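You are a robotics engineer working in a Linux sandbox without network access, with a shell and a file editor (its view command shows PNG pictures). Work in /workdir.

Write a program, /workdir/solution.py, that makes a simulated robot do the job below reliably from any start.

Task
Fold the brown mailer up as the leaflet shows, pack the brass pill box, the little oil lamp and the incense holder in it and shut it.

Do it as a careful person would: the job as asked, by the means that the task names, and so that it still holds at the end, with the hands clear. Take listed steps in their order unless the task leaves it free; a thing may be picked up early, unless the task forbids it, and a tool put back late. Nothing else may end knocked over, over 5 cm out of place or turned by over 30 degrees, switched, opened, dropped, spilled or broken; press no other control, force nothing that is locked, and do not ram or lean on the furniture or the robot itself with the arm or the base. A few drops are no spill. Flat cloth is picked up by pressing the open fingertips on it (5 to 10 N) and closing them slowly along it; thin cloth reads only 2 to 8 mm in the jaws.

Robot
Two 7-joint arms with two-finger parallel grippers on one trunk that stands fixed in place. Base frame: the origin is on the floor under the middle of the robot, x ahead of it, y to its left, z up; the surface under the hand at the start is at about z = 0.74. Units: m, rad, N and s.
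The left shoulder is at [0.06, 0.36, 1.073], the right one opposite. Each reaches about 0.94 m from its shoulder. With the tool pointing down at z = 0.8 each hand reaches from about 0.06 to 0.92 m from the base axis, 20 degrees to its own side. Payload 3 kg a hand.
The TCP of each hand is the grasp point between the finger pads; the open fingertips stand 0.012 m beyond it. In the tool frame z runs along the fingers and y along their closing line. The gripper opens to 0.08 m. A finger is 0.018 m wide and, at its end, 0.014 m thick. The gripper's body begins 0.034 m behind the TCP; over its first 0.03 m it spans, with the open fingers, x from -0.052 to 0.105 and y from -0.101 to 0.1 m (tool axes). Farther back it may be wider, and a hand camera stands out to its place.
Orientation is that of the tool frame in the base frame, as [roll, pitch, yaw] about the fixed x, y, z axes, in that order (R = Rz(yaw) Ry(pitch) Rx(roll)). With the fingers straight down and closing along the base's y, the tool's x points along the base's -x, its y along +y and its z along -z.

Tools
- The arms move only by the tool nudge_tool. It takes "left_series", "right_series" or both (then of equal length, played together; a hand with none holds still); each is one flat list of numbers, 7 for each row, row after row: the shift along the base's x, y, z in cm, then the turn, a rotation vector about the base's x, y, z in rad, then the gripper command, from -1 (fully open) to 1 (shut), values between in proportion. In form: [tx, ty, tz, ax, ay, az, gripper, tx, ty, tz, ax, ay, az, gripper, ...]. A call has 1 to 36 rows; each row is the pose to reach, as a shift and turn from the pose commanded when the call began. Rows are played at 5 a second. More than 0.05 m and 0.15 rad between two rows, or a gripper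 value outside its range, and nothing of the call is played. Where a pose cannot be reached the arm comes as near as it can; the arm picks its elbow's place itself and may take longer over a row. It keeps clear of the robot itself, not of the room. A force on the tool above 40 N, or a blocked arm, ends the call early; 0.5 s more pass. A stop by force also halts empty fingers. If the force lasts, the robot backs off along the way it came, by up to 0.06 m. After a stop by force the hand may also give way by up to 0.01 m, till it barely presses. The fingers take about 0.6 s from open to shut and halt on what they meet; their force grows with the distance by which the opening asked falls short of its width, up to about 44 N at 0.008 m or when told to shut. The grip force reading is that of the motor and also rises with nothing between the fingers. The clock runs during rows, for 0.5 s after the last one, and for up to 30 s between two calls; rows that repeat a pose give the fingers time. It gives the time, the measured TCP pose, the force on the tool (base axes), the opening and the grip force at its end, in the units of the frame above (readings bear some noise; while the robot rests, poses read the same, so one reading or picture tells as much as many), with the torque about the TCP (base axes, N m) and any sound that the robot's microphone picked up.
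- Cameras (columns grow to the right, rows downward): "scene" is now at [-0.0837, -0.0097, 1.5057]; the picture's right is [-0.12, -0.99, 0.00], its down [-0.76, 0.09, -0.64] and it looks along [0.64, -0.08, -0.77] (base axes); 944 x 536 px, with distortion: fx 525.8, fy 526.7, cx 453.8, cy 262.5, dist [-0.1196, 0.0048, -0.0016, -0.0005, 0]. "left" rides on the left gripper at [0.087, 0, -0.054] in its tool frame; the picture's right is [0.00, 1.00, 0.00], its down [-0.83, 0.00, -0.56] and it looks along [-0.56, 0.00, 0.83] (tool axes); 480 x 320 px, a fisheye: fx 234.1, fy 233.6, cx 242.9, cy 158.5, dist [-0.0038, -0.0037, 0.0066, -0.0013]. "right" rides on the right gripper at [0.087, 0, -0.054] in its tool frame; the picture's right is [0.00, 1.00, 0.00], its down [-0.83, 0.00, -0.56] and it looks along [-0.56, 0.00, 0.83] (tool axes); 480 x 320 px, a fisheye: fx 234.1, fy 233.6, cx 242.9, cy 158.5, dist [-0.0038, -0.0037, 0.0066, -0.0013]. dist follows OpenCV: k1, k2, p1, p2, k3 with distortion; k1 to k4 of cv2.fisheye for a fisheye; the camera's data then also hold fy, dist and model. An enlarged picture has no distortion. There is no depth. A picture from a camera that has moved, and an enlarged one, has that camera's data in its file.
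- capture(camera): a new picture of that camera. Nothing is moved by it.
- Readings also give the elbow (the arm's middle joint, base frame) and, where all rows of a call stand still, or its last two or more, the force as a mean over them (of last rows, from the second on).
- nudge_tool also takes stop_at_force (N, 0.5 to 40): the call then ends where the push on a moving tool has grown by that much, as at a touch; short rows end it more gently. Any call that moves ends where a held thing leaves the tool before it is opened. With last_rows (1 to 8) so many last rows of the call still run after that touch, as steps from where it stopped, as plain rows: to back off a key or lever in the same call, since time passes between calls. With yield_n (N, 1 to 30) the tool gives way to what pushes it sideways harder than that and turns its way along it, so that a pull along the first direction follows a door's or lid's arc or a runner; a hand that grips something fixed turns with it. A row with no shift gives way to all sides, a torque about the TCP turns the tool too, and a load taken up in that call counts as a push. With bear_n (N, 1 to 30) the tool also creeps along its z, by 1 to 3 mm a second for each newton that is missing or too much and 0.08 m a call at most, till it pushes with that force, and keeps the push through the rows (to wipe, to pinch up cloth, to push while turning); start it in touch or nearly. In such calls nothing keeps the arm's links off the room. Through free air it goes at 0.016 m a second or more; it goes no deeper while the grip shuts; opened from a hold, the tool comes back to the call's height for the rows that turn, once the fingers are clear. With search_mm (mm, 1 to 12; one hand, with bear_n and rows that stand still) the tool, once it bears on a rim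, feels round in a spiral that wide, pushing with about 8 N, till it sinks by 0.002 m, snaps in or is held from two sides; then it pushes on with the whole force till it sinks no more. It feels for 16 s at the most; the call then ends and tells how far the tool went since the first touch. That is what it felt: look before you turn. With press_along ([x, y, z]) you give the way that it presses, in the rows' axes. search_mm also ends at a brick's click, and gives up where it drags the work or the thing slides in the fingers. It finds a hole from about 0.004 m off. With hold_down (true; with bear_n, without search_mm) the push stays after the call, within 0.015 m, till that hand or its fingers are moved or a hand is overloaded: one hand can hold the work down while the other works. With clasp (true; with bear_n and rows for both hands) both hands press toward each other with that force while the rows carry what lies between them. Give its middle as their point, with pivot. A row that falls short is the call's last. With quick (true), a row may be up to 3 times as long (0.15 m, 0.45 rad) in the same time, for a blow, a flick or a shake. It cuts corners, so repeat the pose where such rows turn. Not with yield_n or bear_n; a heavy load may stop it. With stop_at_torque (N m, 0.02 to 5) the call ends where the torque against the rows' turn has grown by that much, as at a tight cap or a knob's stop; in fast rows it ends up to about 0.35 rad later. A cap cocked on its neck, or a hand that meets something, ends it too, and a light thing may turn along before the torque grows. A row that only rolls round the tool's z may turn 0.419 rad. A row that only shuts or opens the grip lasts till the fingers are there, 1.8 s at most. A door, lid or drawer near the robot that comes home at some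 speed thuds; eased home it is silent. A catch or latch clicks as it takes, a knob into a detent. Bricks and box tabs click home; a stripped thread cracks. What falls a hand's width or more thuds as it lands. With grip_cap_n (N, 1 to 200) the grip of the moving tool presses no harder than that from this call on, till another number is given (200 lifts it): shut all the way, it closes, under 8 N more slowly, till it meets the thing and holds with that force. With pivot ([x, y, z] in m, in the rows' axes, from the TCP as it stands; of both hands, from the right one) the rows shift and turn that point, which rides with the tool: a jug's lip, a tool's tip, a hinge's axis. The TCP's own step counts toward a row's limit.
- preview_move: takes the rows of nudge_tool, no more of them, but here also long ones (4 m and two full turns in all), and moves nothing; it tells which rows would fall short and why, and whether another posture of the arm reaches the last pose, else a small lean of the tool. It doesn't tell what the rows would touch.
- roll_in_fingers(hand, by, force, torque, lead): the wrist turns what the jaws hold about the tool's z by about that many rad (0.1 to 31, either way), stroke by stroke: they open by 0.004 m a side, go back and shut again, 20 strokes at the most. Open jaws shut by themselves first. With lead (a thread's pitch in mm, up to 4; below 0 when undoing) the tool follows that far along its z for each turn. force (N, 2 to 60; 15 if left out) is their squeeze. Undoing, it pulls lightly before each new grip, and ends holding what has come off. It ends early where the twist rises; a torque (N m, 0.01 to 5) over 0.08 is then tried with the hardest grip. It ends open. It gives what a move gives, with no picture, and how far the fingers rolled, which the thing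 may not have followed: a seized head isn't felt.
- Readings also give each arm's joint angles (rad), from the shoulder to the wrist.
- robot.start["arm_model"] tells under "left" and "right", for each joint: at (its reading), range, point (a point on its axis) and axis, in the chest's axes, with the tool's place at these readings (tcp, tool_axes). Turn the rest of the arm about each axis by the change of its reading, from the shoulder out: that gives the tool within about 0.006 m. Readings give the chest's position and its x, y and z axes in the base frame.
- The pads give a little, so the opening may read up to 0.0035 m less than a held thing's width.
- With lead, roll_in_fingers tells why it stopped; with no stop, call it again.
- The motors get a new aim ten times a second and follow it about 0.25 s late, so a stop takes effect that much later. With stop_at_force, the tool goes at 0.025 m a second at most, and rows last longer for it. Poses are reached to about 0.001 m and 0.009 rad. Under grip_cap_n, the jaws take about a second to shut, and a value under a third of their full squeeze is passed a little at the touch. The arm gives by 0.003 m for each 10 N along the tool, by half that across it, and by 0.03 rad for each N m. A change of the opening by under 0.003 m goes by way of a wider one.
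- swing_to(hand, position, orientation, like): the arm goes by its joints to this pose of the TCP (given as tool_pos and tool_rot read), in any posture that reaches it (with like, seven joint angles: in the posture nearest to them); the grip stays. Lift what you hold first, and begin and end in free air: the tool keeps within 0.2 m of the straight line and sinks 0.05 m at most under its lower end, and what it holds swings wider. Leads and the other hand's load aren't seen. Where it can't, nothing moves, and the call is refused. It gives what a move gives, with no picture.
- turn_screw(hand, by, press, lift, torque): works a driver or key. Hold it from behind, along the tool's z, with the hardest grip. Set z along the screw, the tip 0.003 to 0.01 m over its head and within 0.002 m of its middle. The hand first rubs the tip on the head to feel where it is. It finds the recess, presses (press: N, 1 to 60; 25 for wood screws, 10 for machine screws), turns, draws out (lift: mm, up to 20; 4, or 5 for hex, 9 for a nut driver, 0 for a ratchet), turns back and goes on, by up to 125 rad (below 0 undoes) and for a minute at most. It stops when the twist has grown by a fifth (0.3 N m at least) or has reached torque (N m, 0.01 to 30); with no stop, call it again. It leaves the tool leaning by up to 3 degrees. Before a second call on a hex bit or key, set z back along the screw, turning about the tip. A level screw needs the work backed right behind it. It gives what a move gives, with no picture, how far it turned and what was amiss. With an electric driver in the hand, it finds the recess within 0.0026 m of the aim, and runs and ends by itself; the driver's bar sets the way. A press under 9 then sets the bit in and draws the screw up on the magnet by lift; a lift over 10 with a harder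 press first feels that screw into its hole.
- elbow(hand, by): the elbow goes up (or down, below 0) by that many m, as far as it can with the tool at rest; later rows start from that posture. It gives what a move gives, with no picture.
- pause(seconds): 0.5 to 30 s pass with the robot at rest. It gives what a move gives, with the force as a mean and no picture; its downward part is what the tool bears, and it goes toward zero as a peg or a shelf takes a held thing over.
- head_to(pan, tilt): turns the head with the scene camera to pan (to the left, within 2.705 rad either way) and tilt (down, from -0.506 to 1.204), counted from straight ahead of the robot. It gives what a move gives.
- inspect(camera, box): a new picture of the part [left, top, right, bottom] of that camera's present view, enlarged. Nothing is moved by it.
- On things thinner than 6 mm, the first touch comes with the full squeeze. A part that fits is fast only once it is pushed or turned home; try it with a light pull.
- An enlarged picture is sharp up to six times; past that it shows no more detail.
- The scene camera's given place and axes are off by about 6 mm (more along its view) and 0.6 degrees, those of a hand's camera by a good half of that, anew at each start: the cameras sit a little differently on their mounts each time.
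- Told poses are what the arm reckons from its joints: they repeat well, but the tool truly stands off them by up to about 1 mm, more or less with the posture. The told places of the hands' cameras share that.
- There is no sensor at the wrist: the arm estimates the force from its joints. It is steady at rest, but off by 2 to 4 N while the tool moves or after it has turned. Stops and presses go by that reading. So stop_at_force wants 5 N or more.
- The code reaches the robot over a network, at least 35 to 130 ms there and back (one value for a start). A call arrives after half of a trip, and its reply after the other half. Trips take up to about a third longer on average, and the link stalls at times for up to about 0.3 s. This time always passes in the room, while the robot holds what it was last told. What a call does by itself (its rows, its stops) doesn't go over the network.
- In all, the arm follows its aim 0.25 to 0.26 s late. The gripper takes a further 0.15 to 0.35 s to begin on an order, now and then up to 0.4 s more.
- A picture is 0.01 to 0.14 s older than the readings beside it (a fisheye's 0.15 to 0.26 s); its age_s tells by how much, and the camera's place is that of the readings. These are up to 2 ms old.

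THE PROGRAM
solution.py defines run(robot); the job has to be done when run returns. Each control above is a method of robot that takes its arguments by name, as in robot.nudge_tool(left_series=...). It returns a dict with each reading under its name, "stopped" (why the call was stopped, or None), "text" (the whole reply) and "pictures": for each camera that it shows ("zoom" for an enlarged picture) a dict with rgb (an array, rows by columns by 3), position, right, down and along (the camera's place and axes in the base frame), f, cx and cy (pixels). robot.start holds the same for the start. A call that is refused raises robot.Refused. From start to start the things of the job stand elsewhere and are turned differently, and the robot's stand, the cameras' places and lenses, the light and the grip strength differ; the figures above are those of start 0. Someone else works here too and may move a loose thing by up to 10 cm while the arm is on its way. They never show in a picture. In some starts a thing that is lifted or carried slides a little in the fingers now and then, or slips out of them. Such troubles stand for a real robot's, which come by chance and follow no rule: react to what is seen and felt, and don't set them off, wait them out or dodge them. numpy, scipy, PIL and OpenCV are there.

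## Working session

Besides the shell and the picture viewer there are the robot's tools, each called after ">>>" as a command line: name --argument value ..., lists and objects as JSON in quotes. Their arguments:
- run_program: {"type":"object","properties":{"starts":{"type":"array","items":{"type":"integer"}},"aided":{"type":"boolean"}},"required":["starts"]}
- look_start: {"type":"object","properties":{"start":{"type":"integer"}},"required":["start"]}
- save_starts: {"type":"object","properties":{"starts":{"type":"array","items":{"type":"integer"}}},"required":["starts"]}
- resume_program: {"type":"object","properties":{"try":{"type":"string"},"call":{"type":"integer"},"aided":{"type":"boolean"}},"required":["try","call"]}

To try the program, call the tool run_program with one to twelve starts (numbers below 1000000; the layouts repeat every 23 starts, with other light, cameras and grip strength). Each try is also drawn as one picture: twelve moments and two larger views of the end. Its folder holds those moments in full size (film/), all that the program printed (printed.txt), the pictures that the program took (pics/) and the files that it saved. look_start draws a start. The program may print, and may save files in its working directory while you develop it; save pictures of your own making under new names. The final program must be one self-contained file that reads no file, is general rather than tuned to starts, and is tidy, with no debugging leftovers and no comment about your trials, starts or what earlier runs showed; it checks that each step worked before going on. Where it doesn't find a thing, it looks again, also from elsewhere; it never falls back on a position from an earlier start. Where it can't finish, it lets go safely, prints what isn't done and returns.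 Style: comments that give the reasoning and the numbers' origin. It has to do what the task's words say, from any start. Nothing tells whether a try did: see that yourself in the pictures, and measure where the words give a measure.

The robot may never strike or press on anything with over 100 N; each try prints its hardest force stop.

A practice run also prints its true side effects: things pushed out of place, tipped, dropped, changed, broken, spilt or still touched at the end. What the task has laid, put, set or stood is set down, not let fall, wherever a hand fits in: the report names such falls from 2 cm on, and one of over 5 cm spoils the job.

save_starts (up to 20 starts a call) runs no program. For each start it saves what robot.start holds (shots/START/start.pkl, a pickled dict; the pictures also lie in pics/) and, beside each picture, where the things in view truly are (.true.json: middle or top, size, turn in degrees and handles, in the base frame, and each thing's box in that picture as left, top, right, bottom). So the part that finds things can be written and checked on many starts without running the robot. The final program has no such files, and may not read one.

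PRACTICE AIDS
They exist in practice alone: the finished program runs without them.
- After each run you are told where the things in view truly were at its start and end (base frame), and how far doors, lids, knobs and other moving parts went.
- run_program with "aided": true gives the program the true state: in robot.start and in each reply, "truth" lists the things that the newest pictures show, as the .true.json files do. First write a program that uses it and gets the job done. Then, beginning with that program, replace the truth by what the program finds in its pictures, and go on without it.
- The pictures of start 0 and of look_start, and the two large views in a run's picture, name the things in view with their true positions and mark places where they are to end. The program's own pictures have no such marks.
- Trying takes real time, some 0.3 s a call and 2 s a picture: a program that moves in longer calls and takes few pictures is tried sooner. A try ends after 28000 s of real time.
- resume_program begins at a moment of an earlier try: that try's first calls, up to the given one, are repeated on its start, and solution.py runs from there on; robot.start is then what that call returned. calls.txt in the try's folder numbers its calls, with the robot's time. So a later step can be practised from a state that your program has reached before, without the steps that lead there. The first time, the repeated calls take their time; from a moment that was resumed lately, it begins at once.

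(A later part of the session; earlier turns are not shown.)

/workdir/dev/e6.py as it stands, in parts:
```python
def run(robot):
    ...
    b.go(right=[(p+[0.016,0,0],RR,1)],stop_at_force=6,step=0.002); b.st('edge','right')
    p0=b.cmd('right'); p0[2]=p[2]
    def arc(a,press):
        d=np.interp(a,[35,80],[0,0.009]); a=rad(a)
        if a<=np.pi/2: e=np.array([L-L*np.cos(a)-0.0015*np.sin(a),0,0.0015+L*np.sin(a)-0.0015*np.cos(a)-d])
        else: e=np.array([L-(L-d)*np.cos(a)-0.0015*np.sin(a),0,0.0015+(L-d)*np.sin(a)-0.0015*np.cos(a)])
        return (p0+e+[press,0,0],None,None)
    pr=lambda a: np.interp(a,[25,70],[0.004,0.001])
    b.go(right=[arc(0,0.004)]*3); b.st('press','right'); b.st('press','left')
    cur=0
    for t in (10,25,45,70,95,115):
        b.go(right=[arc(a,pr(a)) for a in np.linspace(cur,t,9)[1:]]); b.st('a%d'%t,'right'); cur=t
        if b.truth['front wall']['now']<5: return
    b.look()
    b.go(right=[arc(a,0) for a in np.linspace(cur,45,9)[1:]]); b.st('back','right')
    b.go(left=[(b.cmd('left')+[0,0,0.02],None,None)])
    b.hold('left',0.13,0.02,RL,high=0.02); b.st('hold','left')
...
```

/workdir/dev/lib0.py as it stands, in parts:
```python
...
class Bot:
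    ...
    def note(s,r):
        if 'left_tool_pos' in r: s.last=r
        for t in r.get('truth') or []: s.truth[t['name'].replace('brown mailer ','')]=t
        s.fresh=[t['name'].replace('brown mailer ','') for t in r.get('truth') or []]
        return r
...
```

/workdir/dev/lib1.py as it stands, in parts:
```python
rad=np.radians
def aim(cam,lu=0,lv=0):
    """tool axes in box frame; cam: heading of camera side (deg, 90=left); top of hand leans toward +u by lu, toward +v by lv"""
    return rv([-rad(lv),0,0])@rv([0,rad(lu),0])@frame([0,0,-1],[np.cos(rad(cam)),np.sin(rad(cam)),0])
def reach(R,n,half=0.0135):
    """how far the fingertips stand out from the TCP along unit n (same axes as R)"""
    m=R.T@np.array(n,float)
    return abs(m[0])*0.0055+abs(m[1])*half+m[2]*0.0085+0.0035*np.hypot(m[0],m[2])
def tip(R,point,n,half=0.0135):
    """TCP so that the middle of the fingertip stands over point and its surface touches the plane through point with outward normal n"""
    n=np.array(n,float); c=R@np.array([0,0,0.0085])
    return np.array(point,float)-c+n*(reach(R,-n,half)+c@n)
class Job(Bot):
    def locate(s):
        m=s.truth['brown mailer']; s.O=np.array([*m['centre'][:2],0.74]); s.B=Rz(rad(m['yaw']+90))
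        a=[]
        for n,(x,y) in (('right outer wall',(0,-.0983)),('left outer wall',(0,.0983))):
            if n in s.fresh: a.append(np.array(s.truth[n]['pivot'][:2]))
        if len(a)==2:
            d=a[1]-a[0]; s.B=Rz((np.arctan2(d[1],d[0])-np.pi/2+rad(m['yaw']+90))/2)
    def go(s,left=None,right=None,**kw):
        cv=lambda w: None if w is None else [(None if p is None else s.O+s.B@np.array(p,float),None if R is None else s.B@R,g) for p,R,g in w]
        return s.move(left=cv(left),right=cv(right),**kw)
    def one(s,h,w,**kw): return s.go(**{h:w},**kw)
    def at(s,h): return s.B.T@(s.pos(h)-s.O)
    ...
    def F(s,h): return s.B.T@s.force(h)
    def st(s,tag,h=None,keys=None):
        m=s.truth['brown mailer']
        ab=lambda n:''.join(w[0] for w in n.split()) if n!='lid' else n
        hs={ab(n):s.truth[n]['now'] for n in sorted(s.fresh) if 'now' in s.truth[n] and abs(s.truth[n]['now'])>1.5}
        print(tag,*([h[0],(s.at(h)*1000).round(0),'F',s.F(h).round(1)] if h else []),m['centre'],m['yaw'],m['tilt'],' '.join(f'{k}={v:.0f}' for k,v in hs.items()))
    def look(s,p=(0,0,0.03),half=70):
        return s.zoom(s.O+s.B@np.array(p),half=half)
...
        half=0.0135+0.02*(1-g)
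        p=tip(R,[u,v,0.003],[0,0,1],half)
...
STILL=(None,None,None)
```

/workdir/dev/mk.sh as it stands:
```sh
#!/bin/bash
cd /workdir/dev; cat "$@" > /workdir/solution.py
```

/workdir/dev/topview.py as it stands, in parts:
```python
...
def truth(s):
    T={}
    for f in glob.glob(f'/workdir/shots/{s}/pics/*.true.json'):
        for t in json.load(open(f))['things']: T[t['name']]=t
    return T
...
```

>>> run_program --starts '[14]' --aided true

```text
start 14: the program ran to its end; ended at 17 s after 10 calls; force stops 1, the hardest at 40 N; side effects: mailer is still touched; mailer front is still touched; picture: runs/013_start14/film.png
truly, at the start (base frame, m): brown mailer middle [0.55, -0.095, 0.741], turned -91.0 degrees; brass pill box middle [0.497, 0.211, 0.751], turned 107.0 degrees; brown mailer inside top [0.554, -0.095, 0.743], turned -91.0 degrees; little oil lamp middle [0.605, -0.428, 0.75], turned -88.0 degrees; incense holder middle [0.764, -0.279, 0.751], turned 145.0 degrees; brown mailer right inner wall middle [0.546, -0.294, 0.741], turned to 0.0 degrees (shut 90.0, open 0.0); brown mailer left front ear middle [0.465, 0.027, 0.741], turned to -0.0 degrees (shut 90.0, open 0.0); brown mailer right wall top middle [0.547, -0.259, 0.741], turned to 0.0 degrees (shut 90.0, open 0.0); brown mailer front wall middle [0.462, -0.093, 0.741], turned to -0.0 degrees (shut 90.0, open 0.0); brown mailer left outer wall middle [0.552, 0.035, 0.741], turned to -0.0 degrees (shut 90.0, open 0.0); brown mailer left wall top middle [0.553, 0.07, 0.741], turned to 0.0 degrees (shut 90.0, open 0.0); brown mailer left inner wall middle [0.553, 0.105, 0.741], turned to 0.0 degrees (shut 90.0, open 0.0); brown mailer right outer wall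 middle [0.547, -0.224, 0.741], turned to -0.0 degrees (shut 90.0, open 0.0); brown mailer right front ear middle [0.461, -0.213, 0.741], turned to -0.0 degrees (shut 90.0, open 0.0); brown mailer right back ear middle [0.634, -0.216, 0.741], turned to 0.0 degrees (shut 90.0, open 0.0); brown mailer left back ear middle [0.638, 0.024, 0.741], turned to 0.0 degrees (shut 90.0, open 0.0)
truly, at the end (base frame, m): brown mailer middle [0.554, -0.095, 0.744], turned -91.0 degrees; brass pill box middle [0.497, 0.211, 0.751], turned 107.0 degrees; brown mailer inside top [0.558, -0.095, 0.745], turned -91.0 degrees; little oil lamp middle [0.605, -0.428, 0.75], turned -88.0 degrees; incense holder middle [0.764, -0.279, 0.751], turned 145.0 degrees; brown mailer back wall middle [0.642, -0.096, 0.742], turned to 2.2 degrees (shut 90.0, open 0.0); brown mailer front wall middle [0.466, -0.094, 0.749], turned to 2.6 degrees (shut 90.0, open 0.0); brown mailer left back ear middle [0.641, 0.024, 0.742], turned to 0.1 degrees (shut 90.0, open 0.0); brown mailer lid middle [0.728, -0.096, 0.742], turned to 0.0 degrees (shut 90.0, open 0.0); brown mailer right front ear middle [0.466, -0.214, 0.748], turned to 0.0 degrees (shut 90.0, open 0.0); brown mailer left lid wing middle [0.73, 0.014, 0.742], turned to 0.1 degrees (shut 90.0, open 0.0); brown mailer left outer wall middle [0.555, 0.035, 0.744], turned to 0.1 degrees (shut 90.0, open 0.0); brown mailer right back ear middle [0.639, -0.215, 0.742], turned to 0.1 degrees (shut 90.0, open 0.0); brown mailer left front ear middle [0.468, 0.026, 0.748], turned to 0.1 degrees (shut 90.0, open 0.0); brown mailer left wall top middle [0.555, 0.07, 0.744], turned to -0.0 degrees (shut 90.0, open 0.0); brown mailer right lid wing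 middle [0.727, -0.207, 0.742], turned to 0.1 degrees (shut 90.0, open 0.0)
truly, parts that move: brown mailer right inner wall turns from 90 (shut) to 0 (open) degrees: 0 at the start, 0 to 0 on the way, 0 at the end; brown mailer left front ear turns from 90 (shut) to 0 (open) degrees: -0 at the start, -0 to 0.1 on the way, 0.1 at the end; brown mailer right wall top turns from 90 (shut) to 0 (open) degrees: 0 at the start, 0 to 0 on the way, 0 at the end; brown mailer front wall turns from 90 (shut) to 0 (open) degrees: -0 at the start, -0 to 2.6 on the way, 2.6 at the end; brown mailer left outer wall turns from 90 (shut) to 0 (open) degrees: -0 at the start, -0 to 0.1 on the way, 0.1 at the end; brown mailer left wall top turns from 90 (shut) to 0 (open) degrees: 0 at the start, 0 to 0 on the way, -0 at the end; brown mailer left inner wall turns from 90 (shut) to 0 (open) degrees: 0 at the start, 0 to 0 on the way, 0 at the end; brown mailer right outer wall turns from 90 (shut) to 0 (open) degrees: -0 at the start, -0 to -0 on the way, 0 at the end
hold l [81. 24. 18.] F [-7.1  2.6 21.9] [0.55, -0.095, 0.741] -91.0 0 
down r [-142.  -30.   14.] F [3.3 2.2 4.1] [0.55, -0.095, 0.741] -91.0 0 
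STOPPED stopped in row 7 (right hand): the force on the tool changed by as muc
edge r [-133.  -30.   14.] F [-0.3  0.5 -0.7] [0.55, -0.095, 0.741] -91.0 0 
STOPPED stopped in row 3 (left hand): the force on the tool passed its limit a
press r [-132.  -30.   14.] F [-6.9 -0.3  0.2] [0.552, -0.095, 0.742] -91.0 0 
a10 r [-129.  -31.   24.] F [-3.8 -1.6 -3.6] [0.554, -0.095, 0.744] -91.0 2 bw=2 fw=3
```

```bash
cd /workdir
cd dev; python3 - <<'EOF'
s=open('lib1.py').read()
a=s.index("    def hold("); e=s.index("STILL=")
s=s[:a]+'''    def hold(s,h,u,v,R,g=-1,sink=0.005,high=0.09):
        half=0.0135+0.02*(1-g)
        p=tip(R,[u,v,0.003],[0,0,1],half)
        s.one(h,[(p+[0,0,high],R,g),(p+[0,0,0.008],R,g),(p+[0,0,0.003],R,g),(p,R,g),(p-[0,0,sink/2],R,g),(p-[0,0,sink],R,g),STILL,STILL])
'''+s[e:]
open('lib1.py','w').write(s)
s=open('e6.py').read()
s=s.replace("b.st('press','right')","b.st('press','right'); b.st('press','left')")
open('e6.py','w').write(s)
EOF
./mk.sh lib0.py lib1.py e6.py
```

```text
(no output)
```

>>> run_program --starts '[14]' --aided true

```text
start 14: the program ran to its end; ended at 16 s after 8 calls; force stops 0; side effects: mailer is still touched; mailer back is still touched; picture: runs/014_start14/film.png
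truly, at the start (base frame, m): brown mailer middle [0.55, -0.095, 0.741], turned -91.0 degrees; brass pill box middle [0.497, 0.211, 0.751], turned 107.0 degrees; brown mailer inside top [0.554, -0.095, 0.743], turned -91.0 degrees; little oil lamp middle [0.605, -0.428, 0.75], turned -88.0 degrees; incense holder middle [0.764, -0.279, 0.751], turned 145.0 degrees; brown mailer right inner wall middle [0.546, -0.294, 0.741], turned to 0.0 degrees (shut 90.0, open 0.0); brown mailer left front ear middle [0.465, 0.027, 0.741], turned to -0.0 degrees (shut 90.0, open 0.0); brown mailer right wall top middle [0.547, -0.259, 0.741], turned to 0.0 degrees (shut 90.0, open 0.0); brown mailer front wall middle [0.462, -0.093, 0.741], turned to -0.0 degrees (shut 90.0, open 0.0); brown mailer left outer wall middle [0.552, 0.035, 0.741], turned to -0.0 degrees (shut 90.0, open 0.0); brown mailer left wall top middle [0.553, 0.07, 0.741], turned to 0.0 degrees (shut 90.0, open 0.0); brown mailer left inner wall middle [0.553, 0.105, 0.741], turned to 0.0 degrees (shut 90.0, open 0.0); brown mailer right outer wall middle [0.547, -0.224, 0.741], turned to -0.0 degrees (shut 90.0, open 0.0); brown mailer right front ear middle [0.461, -0.213, 0.741], turned to -0.0 degrees (shut 90.0, open 0.0); brown mailer right back ear middle [0.634, -0.216, 0.741], turned to 0.0 degrees (shut 90.0, open 0.0); brown mailer left back ear middle [0.638, 0.024, 0.741], turned to 0.0 degrees (shut 90.0, open 0.0)
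truly, at the end (base frame, m): brown mailer middle [0.556, -0.095, 0.742], turned -91.0 degrees; brass pill box middle [0.497, 0.211, 0.751], turned 107.0 degrees; brown mailer inside top [0.56, -0.095, 0.743], turned -91.0 degrees; little oil lamp middle [0.605, -0.428, 0.75], turned -88.0 degrees; incense holder middle [0.764, -0.279, 0.751], turned 145.0 degrees; brown mailer back wall middle [0.644, -0.096, 0.741], turned to 0.0 degrees (shut 90.0, open 0.0); brown mailer front wall middle [0.468, -0.094, 0.742], turned to -0.0 degrees (shut 90.0, open 0.0); brown mailer left back ear middle [0.644, 0.024, 0.742], turned to 0.1 degrees (shut 90.0, open 0.0); brown mailer lid middle [0.73, -0.096, 0.741], turned to 0.0 degrees (shut 90.0, open 0.0); brown mailer right front ear middle [0.468, -0.214, 0.742], turned to 0.0 degrees (shut 90.0, open 0.0); brown mailer left outer wall middle [0.557, 0.035, 0.742], turned to 0.0 degrees (shut 90.0, open 0.0); brown mailer left lid wing middle [0.732, 0.014, 0.742], turned to 0.0 degrees (shut 90.0, open 0.0); brown mailer right back ear middle [0.641, -0.215, 0.742], turned to 0.0 degrees (shut 90.0, open 0.0); brown mailer left front ear middle [0.471, 0.026, 0.742], turned to 0.0 degrees (shut 90.0, open 0.0); brown mailer left wall top middle [0.558, 0.07, 0.742], turned to -0.0 degrees (shut 90.0, open 0.0); brown mailer right lid wing middle [0.73, -0.207, 0.742], turned to 0.0 degrees (shut 90.0, open 0.0)
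truly, parts that move: brown mailer right inner wall turns from 90 (shut) to 0 (open) degrees: 0 at the start, 0 to 0 on the way, 0 at the end; brown mailer left front ear turns from 90 (shut) to 0 (open) degrees: -0 at the start, -0 to -0 on the way, 0 at the end; brown mailer right wall top turns from 90 (shut) to 0 (open) degrees: 0 at the start, 0 to 0 on the way, 0 at the end; brown mailer front wall turns from 90 (shut) to 0 (open) degrees: -0 at the start, -0 to -0 on the way, -0 at the end; brown mailer left outer wall turns from 90 (shut) to 0 (open) degrees: -0 at the start, -0 to -0 on the way, 0 at the end; brown mailer left wall top turns from 90 (shut) to 0 (open) degrees: 0 at the start, 0 to 0 on the way, -0 at the end; brown mailer left inner wall turns from 90 (shut) to 0 (open) degrees: 0 at the start, 0 to 0 on the way, 0 at the end; brown mailer right outer wall turns from 90 (shut) to 0 (open) degrees: -0 at the start, -0 to -0 on the way, 0 at the end
SHORT left [ 0.0011 -0.0001  0.0066] 0.004
hold l [81. 24. 18.] F [-5.2  0.7 12.5] [0.55, -0.095, 0.741] -91.0 0 
down r [-142.  -30.   14.] F [3.1 2.3 3. ] [0.55, -0.095, 0.741] -91.0 0 
STOPPED stopped in row 8 (right hand): the force on the tool changed by as muc
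edge r [-131.  -31.   14.] F [ 1.3 -0.3 -0.2] [0.552, -0.095, 0.742] -91.0 0 
press r [-127.  -30.   13.] F [ 0.7 -0.2  1.1] [0.556, -0.095, 0.742] -91.0 0 
press l [82. 24. 18.] F [-2.  -1.5  2.2] [0.556, -0.095, 0.742] -91.0 0 
a10 r [-126.  -30.   24.] F [ 0.2  0.8 -1.4] [0.556, -0.095, 0.742] -91.0 0
```

```bash
cd /workdir
cd dev; python3 - <<'EOF'
s=open('lib1.py').read()
s=s.replace("return abs(m[0])*0.0055+abs(m[1])*half+m[2]*0.0085+0.0035*np.hypot(m[0],m[2])","return abs(m[0])*0.009+abs(m[1])*half+(m[2]*0.012 if m[2]>0 else -m[2]*0.006)")
s=s.replace("c=R@np.array([0,0,0.0085])","c=R@np.array([0,0,0.012])")
a=s.index("    def hold("); e=s.index("STILL=")
s=s[:a]+'''    def hold(s,h,u,v,R,g=-1,n=18,high=0.09):
        half=0.0135+0.02*(1-g)
        p=tip(R,[u,v,0.003],[0,0,1],half)
        s.one(h,[(p+[0,0,high],R,g),(p+[0,0,0.008],R,g),(p+[0,0,0.003],R,g),(p+[0,0,0.001],R,g),STILL])
        s.one(h,[STILL]*6,bear_n=n,hold_down=True,press_along=[0,0,-1])
'''+s[e:]
open('lib1.py','w').write(s)
EOF
cat > e7.py <<'EOF'
def run(robot):
    b=Job(robot); b.last_pic=robot.start['pictures']['scene']; b.locate()
    RL=aim(90,0,30); RR=aim(-90,0,-30)
    b.go(left=[([0.05,0.12,0.2],RL,-1)],right=[([-0.1,-0.12,0.2],RR,1)])
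    def both(t): print(t,'L',(b.at('left')*1000).round(1),b.F('left').round(1),'R',(b.at('right')*1000).round(1),b.F('right').round(1),b.truth['brown mailer']['centre'][:2],b.truth['front wall']['now'])
    b.hold('left',0.08,0.02,RL); both('hold')
    print([l for l in b.last['text'].split('\n') if not l.startswith(('left','right','chest','head','time'))])
    b.note(robot.pause(seconds=3)); both('pause')
    V=-0.026; H=-0.0565; L=0.063
    p=tip(RR,[H-L-0.0135-0.003,V,0.0003],[0,0,1])
    b.go(right=[(p+[0,0,0.05],RR,1),(p+[0,0,0.004],RR,1)]); both('above')
    b.go(right=[(p,RR,1)]*3); both('down')
    for k in range(1,8):
        b.go(right=[(p+[0.0015*k,0,0],RR,1)]*4); both('push')
    for k in range(1,6):
        a=rad(3*k*(1+k/5))
        b.go(right=[(p+[0.0105+L*(1-np.cos(a)),0,L*np.sin(a)],RR,1)]*3,step=0.002); both('up%.0f'%np.degrees(a))
EOF
./mk.sh lib0.py lib1.py e7.py
```

```text
(no output)
```

>>> run_program --starts '[14]' --aided true

```text
start 14: the program ran to its end; ended at 33 s after 18 calls; force stops 0; side effects: mailer is still touched; mailer front is still touched; picture: runs/015_start14/film.png
truly, at the start (base frame, m): brown mailer middle [0.55, -0.095, 0.741], turned -91.0 degrees; brass pill box middle [0.497, 0.211, 0.751], turned 107.0 degrees; brown mailer inside top [0.554, -0.095, 0.743], turned -91.0 degrees; little oil lamp middle [0.605, -0.428, 0.75], turned -88.0 degrees; incense holder middle [0.764, -0.279, 0.751], turned 145.0 degrees; brown mailer right inner wall middle [0.546, -0.294, 0.741], turned to 0.0 degrees (shut 90.0, open 0.0); brown mailer left front ear middle [0.465, 0.027, 0.741], turned to -0.0 degrees (shut 90.0, open 0.0); brown mailer right wall top middle [0.547, -0.259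, 0.741], turned to 0.0 degrees (shut 90.0, open 0.0); brown mailer front wall middle [0.462, -0.093, 0.741], turned to -0.0 degrees (shut 90.0, open 0.0); brown mailer left outer wall middle [0.552, 0.035, 0.741], turned to -0.0 degrees (shut 90.0, open 0.0); brown mailer left wall top middle [0.553, 0.07, 0.741], turned to 0.0 degrees (shut 90.0, open 0.0); brown mailer left inner wall middle [0.553, 0.105, 0.741], turned to 0.0 degrees (shut 90.0, open 0.0); brown mailer right outer wall middle [0.547, -0.224, 0.741], turned to -0.0 degrees (shut 90.0, open 0.0); brown mailer right front ear middle [0.461, -0.213, 0.741], turned to -0.0 degrees (shut 90.0, open 0.0); brown mailer right back ear middle [0.634, -0.216, 0.741], turned to 0.0 degrees (shut 90.0, open 0.0); brown mailer left back ear middle [0.638, 0.024, 0.741], turned to 0.0 degrees (shut 90.0, open 0.0)
truly, at the end (base frame, m): brown mailer middle [0.555, -0.095, 0.745], turned -90.0 degrees; brass pill box middle [0.497, 0.211, 0.751], turned 107.0 degrees; brown mailer inside top [0.559, -0.095, 0.746], turned -90.0 degrees; little oil lamp middle [0.605, -0.428, 0.75], turned -88.0 degrees; incense holder middle [0.764, -0.279, 0.751], turned 145.0 degrees; brown mailer back wall middle [0.643, -0.095, 0.741], turned to 3.6 degrees (shut 90.0, open 0.0); brown mailer front wall middle [0.47, -0.094, 0.76], turned to 17.5 degrees (shut 90.0, open 0.0); brown mailer left back ear middle [0.643, 0.025, 0.742], turned to 0.1 degrees (shut 90.0, open 0.0); brown mailer lid middle [0.729, -0.096, 0.742], turned to -0.0 degrees (shut 90.0, open 0.0); brown mailer right front ear middle [0.47, -0.214, 0.76], turned to 0.0 degrees (shut 90.0, open 0.0); brown mailer left lid wing middle [0.731, 0.014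, 0.742], turned to 0.1 degrees (shut 90.0, open 0.0); brown mailer left outer wall middle [0.556, 0.035, 0.745], turned to 0.4 degrees (shut 90.0, open 0.0); brown mailer right back ear middle [0.641, -0.215, 0.742], turned to 0.0 degrees (shut 90.0, open 0.0); brown mailer left front ear middle [0.472, 0.026, 0.76], turned to 0.1 degrees (shut 90.0, open 0.0); brown mailer left wall top middle [0.556, 0.07, 0.746], turned to -0.0 degrees (shut 90.0, open 0.0); brown mailer right outer wall middle [0.554, -0.225, 0.745], turned to 0.3 degrees (shut 90.0, open 0.0)
truly, parts that move: brown mailer right inner wall turns from 90 (shut) to 0 (open) degrees: 0 at the start, 0 to 0 on the way, 0 at the end; brown mailer left front ear turns from 90 (shut) to 0 (open) degrees: -0 at the start, -0 to 0.1 on the way, 0.1 at the end; brown mailer right wall top turns from 90 (shut) to 0 (open) degrees: 0 at the start, 0 to 0 on the way, 0 at the end; brown mailer front wall turns from 90 (shut) to 0 (open) degrees: -0 at the start, -0 to 17.5 on the way, 17.5 at the end; brown mailer left outer wall turns from 90 (shut) to 0 (open) degrees: -0 at the start, -0 to 0.4 on the way, 0.4 at the end; brown mailer left wall top turns from 90 (shut) to 0 (open) degrees: 0 at the start, 0 to 0 on the way, -0 at the end; brown mailer left inner wall turns from 90 (shut) to 0 (open) degrees: 0 at the start, 0 to 0 on the way, 0 at the end; brown mailer right outer wall turns from 90 (shut) to 0 (open) degrees: -0 at the start, -0 to 0.3 on the way, 0.3 at the end
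hold L [80.6 25.4 18.2] [-7.5  3.4 15.8] R [-100.7 -119.6  199.9] [2.2 2.  1.1] [0.55, -0.095] -0.0
[]
pause L [80.7 25.4 18.2] [-8.1  3.7 18.6] R [-100.7 -119.6  199.9] [2.2 2.2 1.2] [0.55, -0.095] -0.0
above L [80.8 25.4 18.2] [-4.7  0.8 17.3] R [-136.5  -31.5   18.7] [1.9 1.7 2.8] [0.55, -0.095] -0.0
down L [80.8 25.4 18.2] [-4.5  1.7 16.8] R [-136.7  -31.7   15.5] [3.5 3.9 1.9] [0.55, -0.095] -0.0
push L [80.8 25.4 18.2] [-5.   1.4 16.9] R [-134.9  -31.9   15.8] [2.3 4.1 1. ] [0.55, -0.095] -0.0
push L [80.8 25.3 18.2] [-4.8  1.4 16.7] R [-133.8  -31.8   15.6] [2.7 3.2 0.7] [0.55, -0.095] -0.0
push L [80.8 25.4 18.2] [-4.5  0.1 17.3] R [-132.6  -32.    16. ] [1.1 4.  2.9] [0.55, -0.095] -0.0
push L [80.9 25.4 18.2] [-4.6 -0.4 18.1] R [-132.3  -32.    15.9] [-1.6  3.2  6.1] [0.55, -0.095] -0.0
push L [81.8 25.8 18.1] [-4.2  0.9 17. ] R [-130.9  -31.8   15.5] [-2.6  2.   6.1] [0.552, -0.095] -0.0
push L [83.  25.9 18.2] [-2.2  0.5 16.8] R [-129.6  -32.1   15.6] [-2.8  0.9  4.6] [0.553, -0.095] -0.0
push L [83.6 26.  18.1] [-1.4  0.  17.5] R [-128.5  -32.3   15.9] [-4.5  0.4  4.6] [0.554, -0.095] -0.0
up4 L [83.6 26.  18.1] [-2.2  0.  18.9] R [-128.2  -32.4   18.1] [-3.6  1.4  2. ] [0.554, -0.095] 2.1
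up8 L [83.7 26.  18.1] [-2.1  0.5 18.3] R [-127.5  -32.5   23.4] [-3.1  0.8  0.8] [0.554, -0.095] 6.7
up14 L [83.9 26.  18.3] [-0.7 -0.5 18.9] R [-126.9  -32.7   29.3] [-3.3  2.2  1.2] [0.554, -0.095] 8.9
up22 L [83.9 26.2 18.8] [ 0.9 -2.5 16.9] R [-124.6  -32.3   36.6] [-4.8  0.3  1.1] [0.554, -0.095] 11.7
up30 L [84.5 26.6 19. ] [ 1.9  0.  19.1] R [-121.3  -32.6   45.2] [-7.7 -0.9  1.7] [0.555, -0.095] 17.5
```

```bash
cd /workdir
cd dev; cat > e6.py <<'EOF'
def run(robot):
    b=Job(robot); b.last_pic=robot.start['pictures']['scene']; b.locate()
    RL=aim(90,0,30); RR=aim(-90,0,-30)
    b.go(left=[([0.05,0.12,0.2],RL,-1)],right=[([-0.1,-0.12,0.2],RR,1)])
    b.hold('left',0.035,0.025,RL); b.st('hold','left')
    V=-0.03; H=-0.0565; L=0.063
    p0=tip(RR,[H-L-0.0135,V,0.0],[0,0,1])
    b.go(right=[(p0+[-0.005,0,0.05],RR,1),(p0+[-0.005,0,0.004],RR,1),(p0+[-0.005,0,0],RR,1),STILL])
    def arc(a,press):
        d=np.interp(a,[35,80],[0,0.009]); a=rad(a)
        if a<=np.pi/2: e=np.array([L-L*np.cos(a)-0.0015*np.sin(a),0,0.0015+L*np.sin(a)-0.0015*np.cos(a)-d])
        else: e=np.array([L-(L-d)*np.cos(a)-0.0015*np.sin(a),0,0.0015+(L-d)*np.sin(a)-0.0015*np.cos(a)])
        return (p0+e+[press,0,0],None,None)
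    pr=lambda a: np.interp(a,[25,70],[0.007,0.003])
    b.go(right=[arc(0,0.007)]*3,step=0.003); b.st('press','right')
    cur=0
    for t in (20,45,70):
        b.go(right=[arc(a,pr(a)) for a in np.linspace(cur,t,9)[1:]]); b.st('a%d'%t,'right'); cur=t
        if b.truth['front wall']['now']<5: return
    b.go(right=[arc(a,0) for a in np.linspace(cur,25,9)[1:]]); b.st('back','right')
    b.go(left=[(b.at('left')+[0,0,0.02],None,None)])
    b.hold('left',0.125,0.025,RL,high=0.02); b.st('hold','left')
    cur=25
    for t in (115,130,145,160,172):
        b.go(right=[arc(a,0.003) for a in np.linspace(cur,t,20)[1:]]); b.st('a%d'%t,'right')
        b.go(right=[arc(a,0) for a in np.linspace(t,45,12)[1:]]); b.st(' back'); cur=45
    b.note(robot.pause(seconds=20)); b.st('wait'); b.look()
EOF
./mk.sh lib0.py lib1.py e6.py
```

```text
(no output)
```

>>> run_program --starts '[14]' --aided true

```text
start 14: the program ran to its end; ended at 14 s after 6 calls; force stops 1, the hardest at 40 N; side effects: mailer is still touched; mailer back is still touched; picture: runs/016_start14/film.png
truly, at the start (base frame, m): brown mailer middle [0.55, -0.095, 0.741], turned -91.0 degrees; brass pill box middle [0.497, 0.211, 0.751], turned 107.0 degrees; brown mailer inside top [0.554, -0.095, 0.743], turned -91.0 degrees; little oil lamp middle [0.605, -0.428, 0.75], turned -88.0 degrees; incense holder middle [0.764, -0.279, 0.751], turned 145.0 degrees; brown mailer right inner wall middle [0.546, -0.294, 0.741], turned to 0.0 degrees (shut 90.0, open 0.0); brown mailer left front ear middle [0.465, 0.027, 0.741], turned to -0.0 degrees (shut 90.0, open 0.0); brown mailer right wall top middle [0.547, -0.259, 0.741], turned to 0.0 degrees (shut 90.0, open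 0.0); brown mailer front wall middle [0.462, -0.093, 0.741], turned to -0.0 degrees (shut 90.0, open 0.0); brown mailer left outer wall middle [0.552, 0.035, 0.741], turned to -0.0 degrees (shut 90.0, open 0.0); brown mailer left wall top middle [0.553, 0.07, 0.741], turned to 0.0 degrees (shut 90.0, open 0.0); brown mailer left inner wall middle [0.553, 0.105, 0.741], turned to 0.0 degrees (shut 90.0, open 0.0); brown mailer right outer wall middle [0.547, -0.224, 0.741], turned to -0.0 degrees (shut 90.0, open 0.0); brown mailer right front ear middle [0.461, -0.213, 0.741], turned to -0.0 degrees (shut 90.0, open 0.0); brown mailer right back ear middle [0.634, -0.216, 0.741], turned to 0.0 degrees (shut 90.0, open 0.0); brown mailer left back ear middle [0.638, 0.024, 0.741], turned to 0.0 degrees (shut 90.0, open 0.0)
truly, at the end (base frame, m): brown mailer middle [0.557, -0.094, 0.741], turned -90.0 degrees; brass pill box middle [0.497, 0.211, 0.751], turned 107.0 degrees; brown mailer inside top [0.561, -0.094, 0.743], turned -90.0 degrees; little oil lamp middle [0.605, -0.428, 0.75], turned -88.0 degrees; incense holder middle [0.764, -0.279, 0.751], turned 145.0 degrees; brown mailer front wall middle [0.469, -0.094, 0.742], turned to 0.5 degrees (shut 90.0, open 0.0); brown mailer back wall middle [0.645, -0.095, 0.741], turned to -0.0 degrees (shut 90.0, open 0.0); brown mailer right front ear middle [0.469, -0.214, 0.742], turned to 0.0 degrees (shut 90.0, open 0.0); brown mailer left outer wall middle [0.557, 0.036, 0.742], turned to 0.0 degrees (shut 90.0, open 0.0); brown mailer left back ear middle [0.644, 0.025, 0.742], turned to 0.0 degrees (shut 90.0, open 0.0); brown mailer left wall top middle [0.557, 0.071, 0.742], turned to 0.0 degrees (shut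 90.0, open 0.0); brown mailer lid middle [0.731, -0.095, 0.742], turned to 0.0 degrees (shut 90.0, open 0.0); brown mailer left front ear middle [0.471, 0.026, 0.742], turned to 0.0 degrees (shut 90.0, open 0.0); brown mailer right back ear middle [0.643, -0.215, 0.742], turned to 0.0 degrees (shut 90.0, open 0.0); brown mailer right outer wall middle [0.556, -0.224, 0.742], turned to 0.0 degrees (shut 90.0, open 0.0); brown mailer left lid wing middle [0.732, 0.015, 0.742], turned to 0.0 degrees (shut 90.0, open 0.0)
truly, parts that move: brown mailer right inner wall turns from 90 (shut) to 0 (open) degrees: 0 at the start, 0 to 0 on the way, 0 at the end; brown mailer left front ear turns from 90 (shut) to 0 (open) degrees: -0 at the start, -0 to -0 on the way, 0 at the end; brown mailer right wall top turns from 90 (shut) to 0 (open) degrees: 0 at the start, 0 to 0 on the way, 0 at the end; brown mailer front wall turns from 90 (shut) to 0 (open) degrees: -0 at the start, -0 to 0.5 on the way, 0.5 at the end; brown mailer left outer wall turns from 90 (shut) to 0 (open) degrees: -0 at the start, -0 to -0 on the way, 0 at the end; brown mailer left wall top turns from 90 (shut) to 0 (open) degrees: 0 at the start, 0 to 0 on the way, 0 at the end; brown mailer left inner wall turns from 90 (shut) to 0 (open) degrees: 0 at the start, 0 to 0 on the way, -0 at the end; brown mailer right outer wall turns from 90 (shut) to 0 (open) degrees: -0 at the start, -0 to -0 on the way, 0 at the end
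hold l [36. 31. 18.] F [-7.9  3.3 15.9] [0.55, -0.095, 0.741] -91.0 0 
STOPPED stopped in row 5 (left hand): the force on the tool passed its limit a
press r [-130.  -36.   15.] F [4.1 1.  1.9] [0.554, -0.094, 0.742] -91.0 0 
a20 r [-123.  -37.   36.] F [2.9 3.2 2.7] [0.557, -0.094, 0.741] -90.0 0
```

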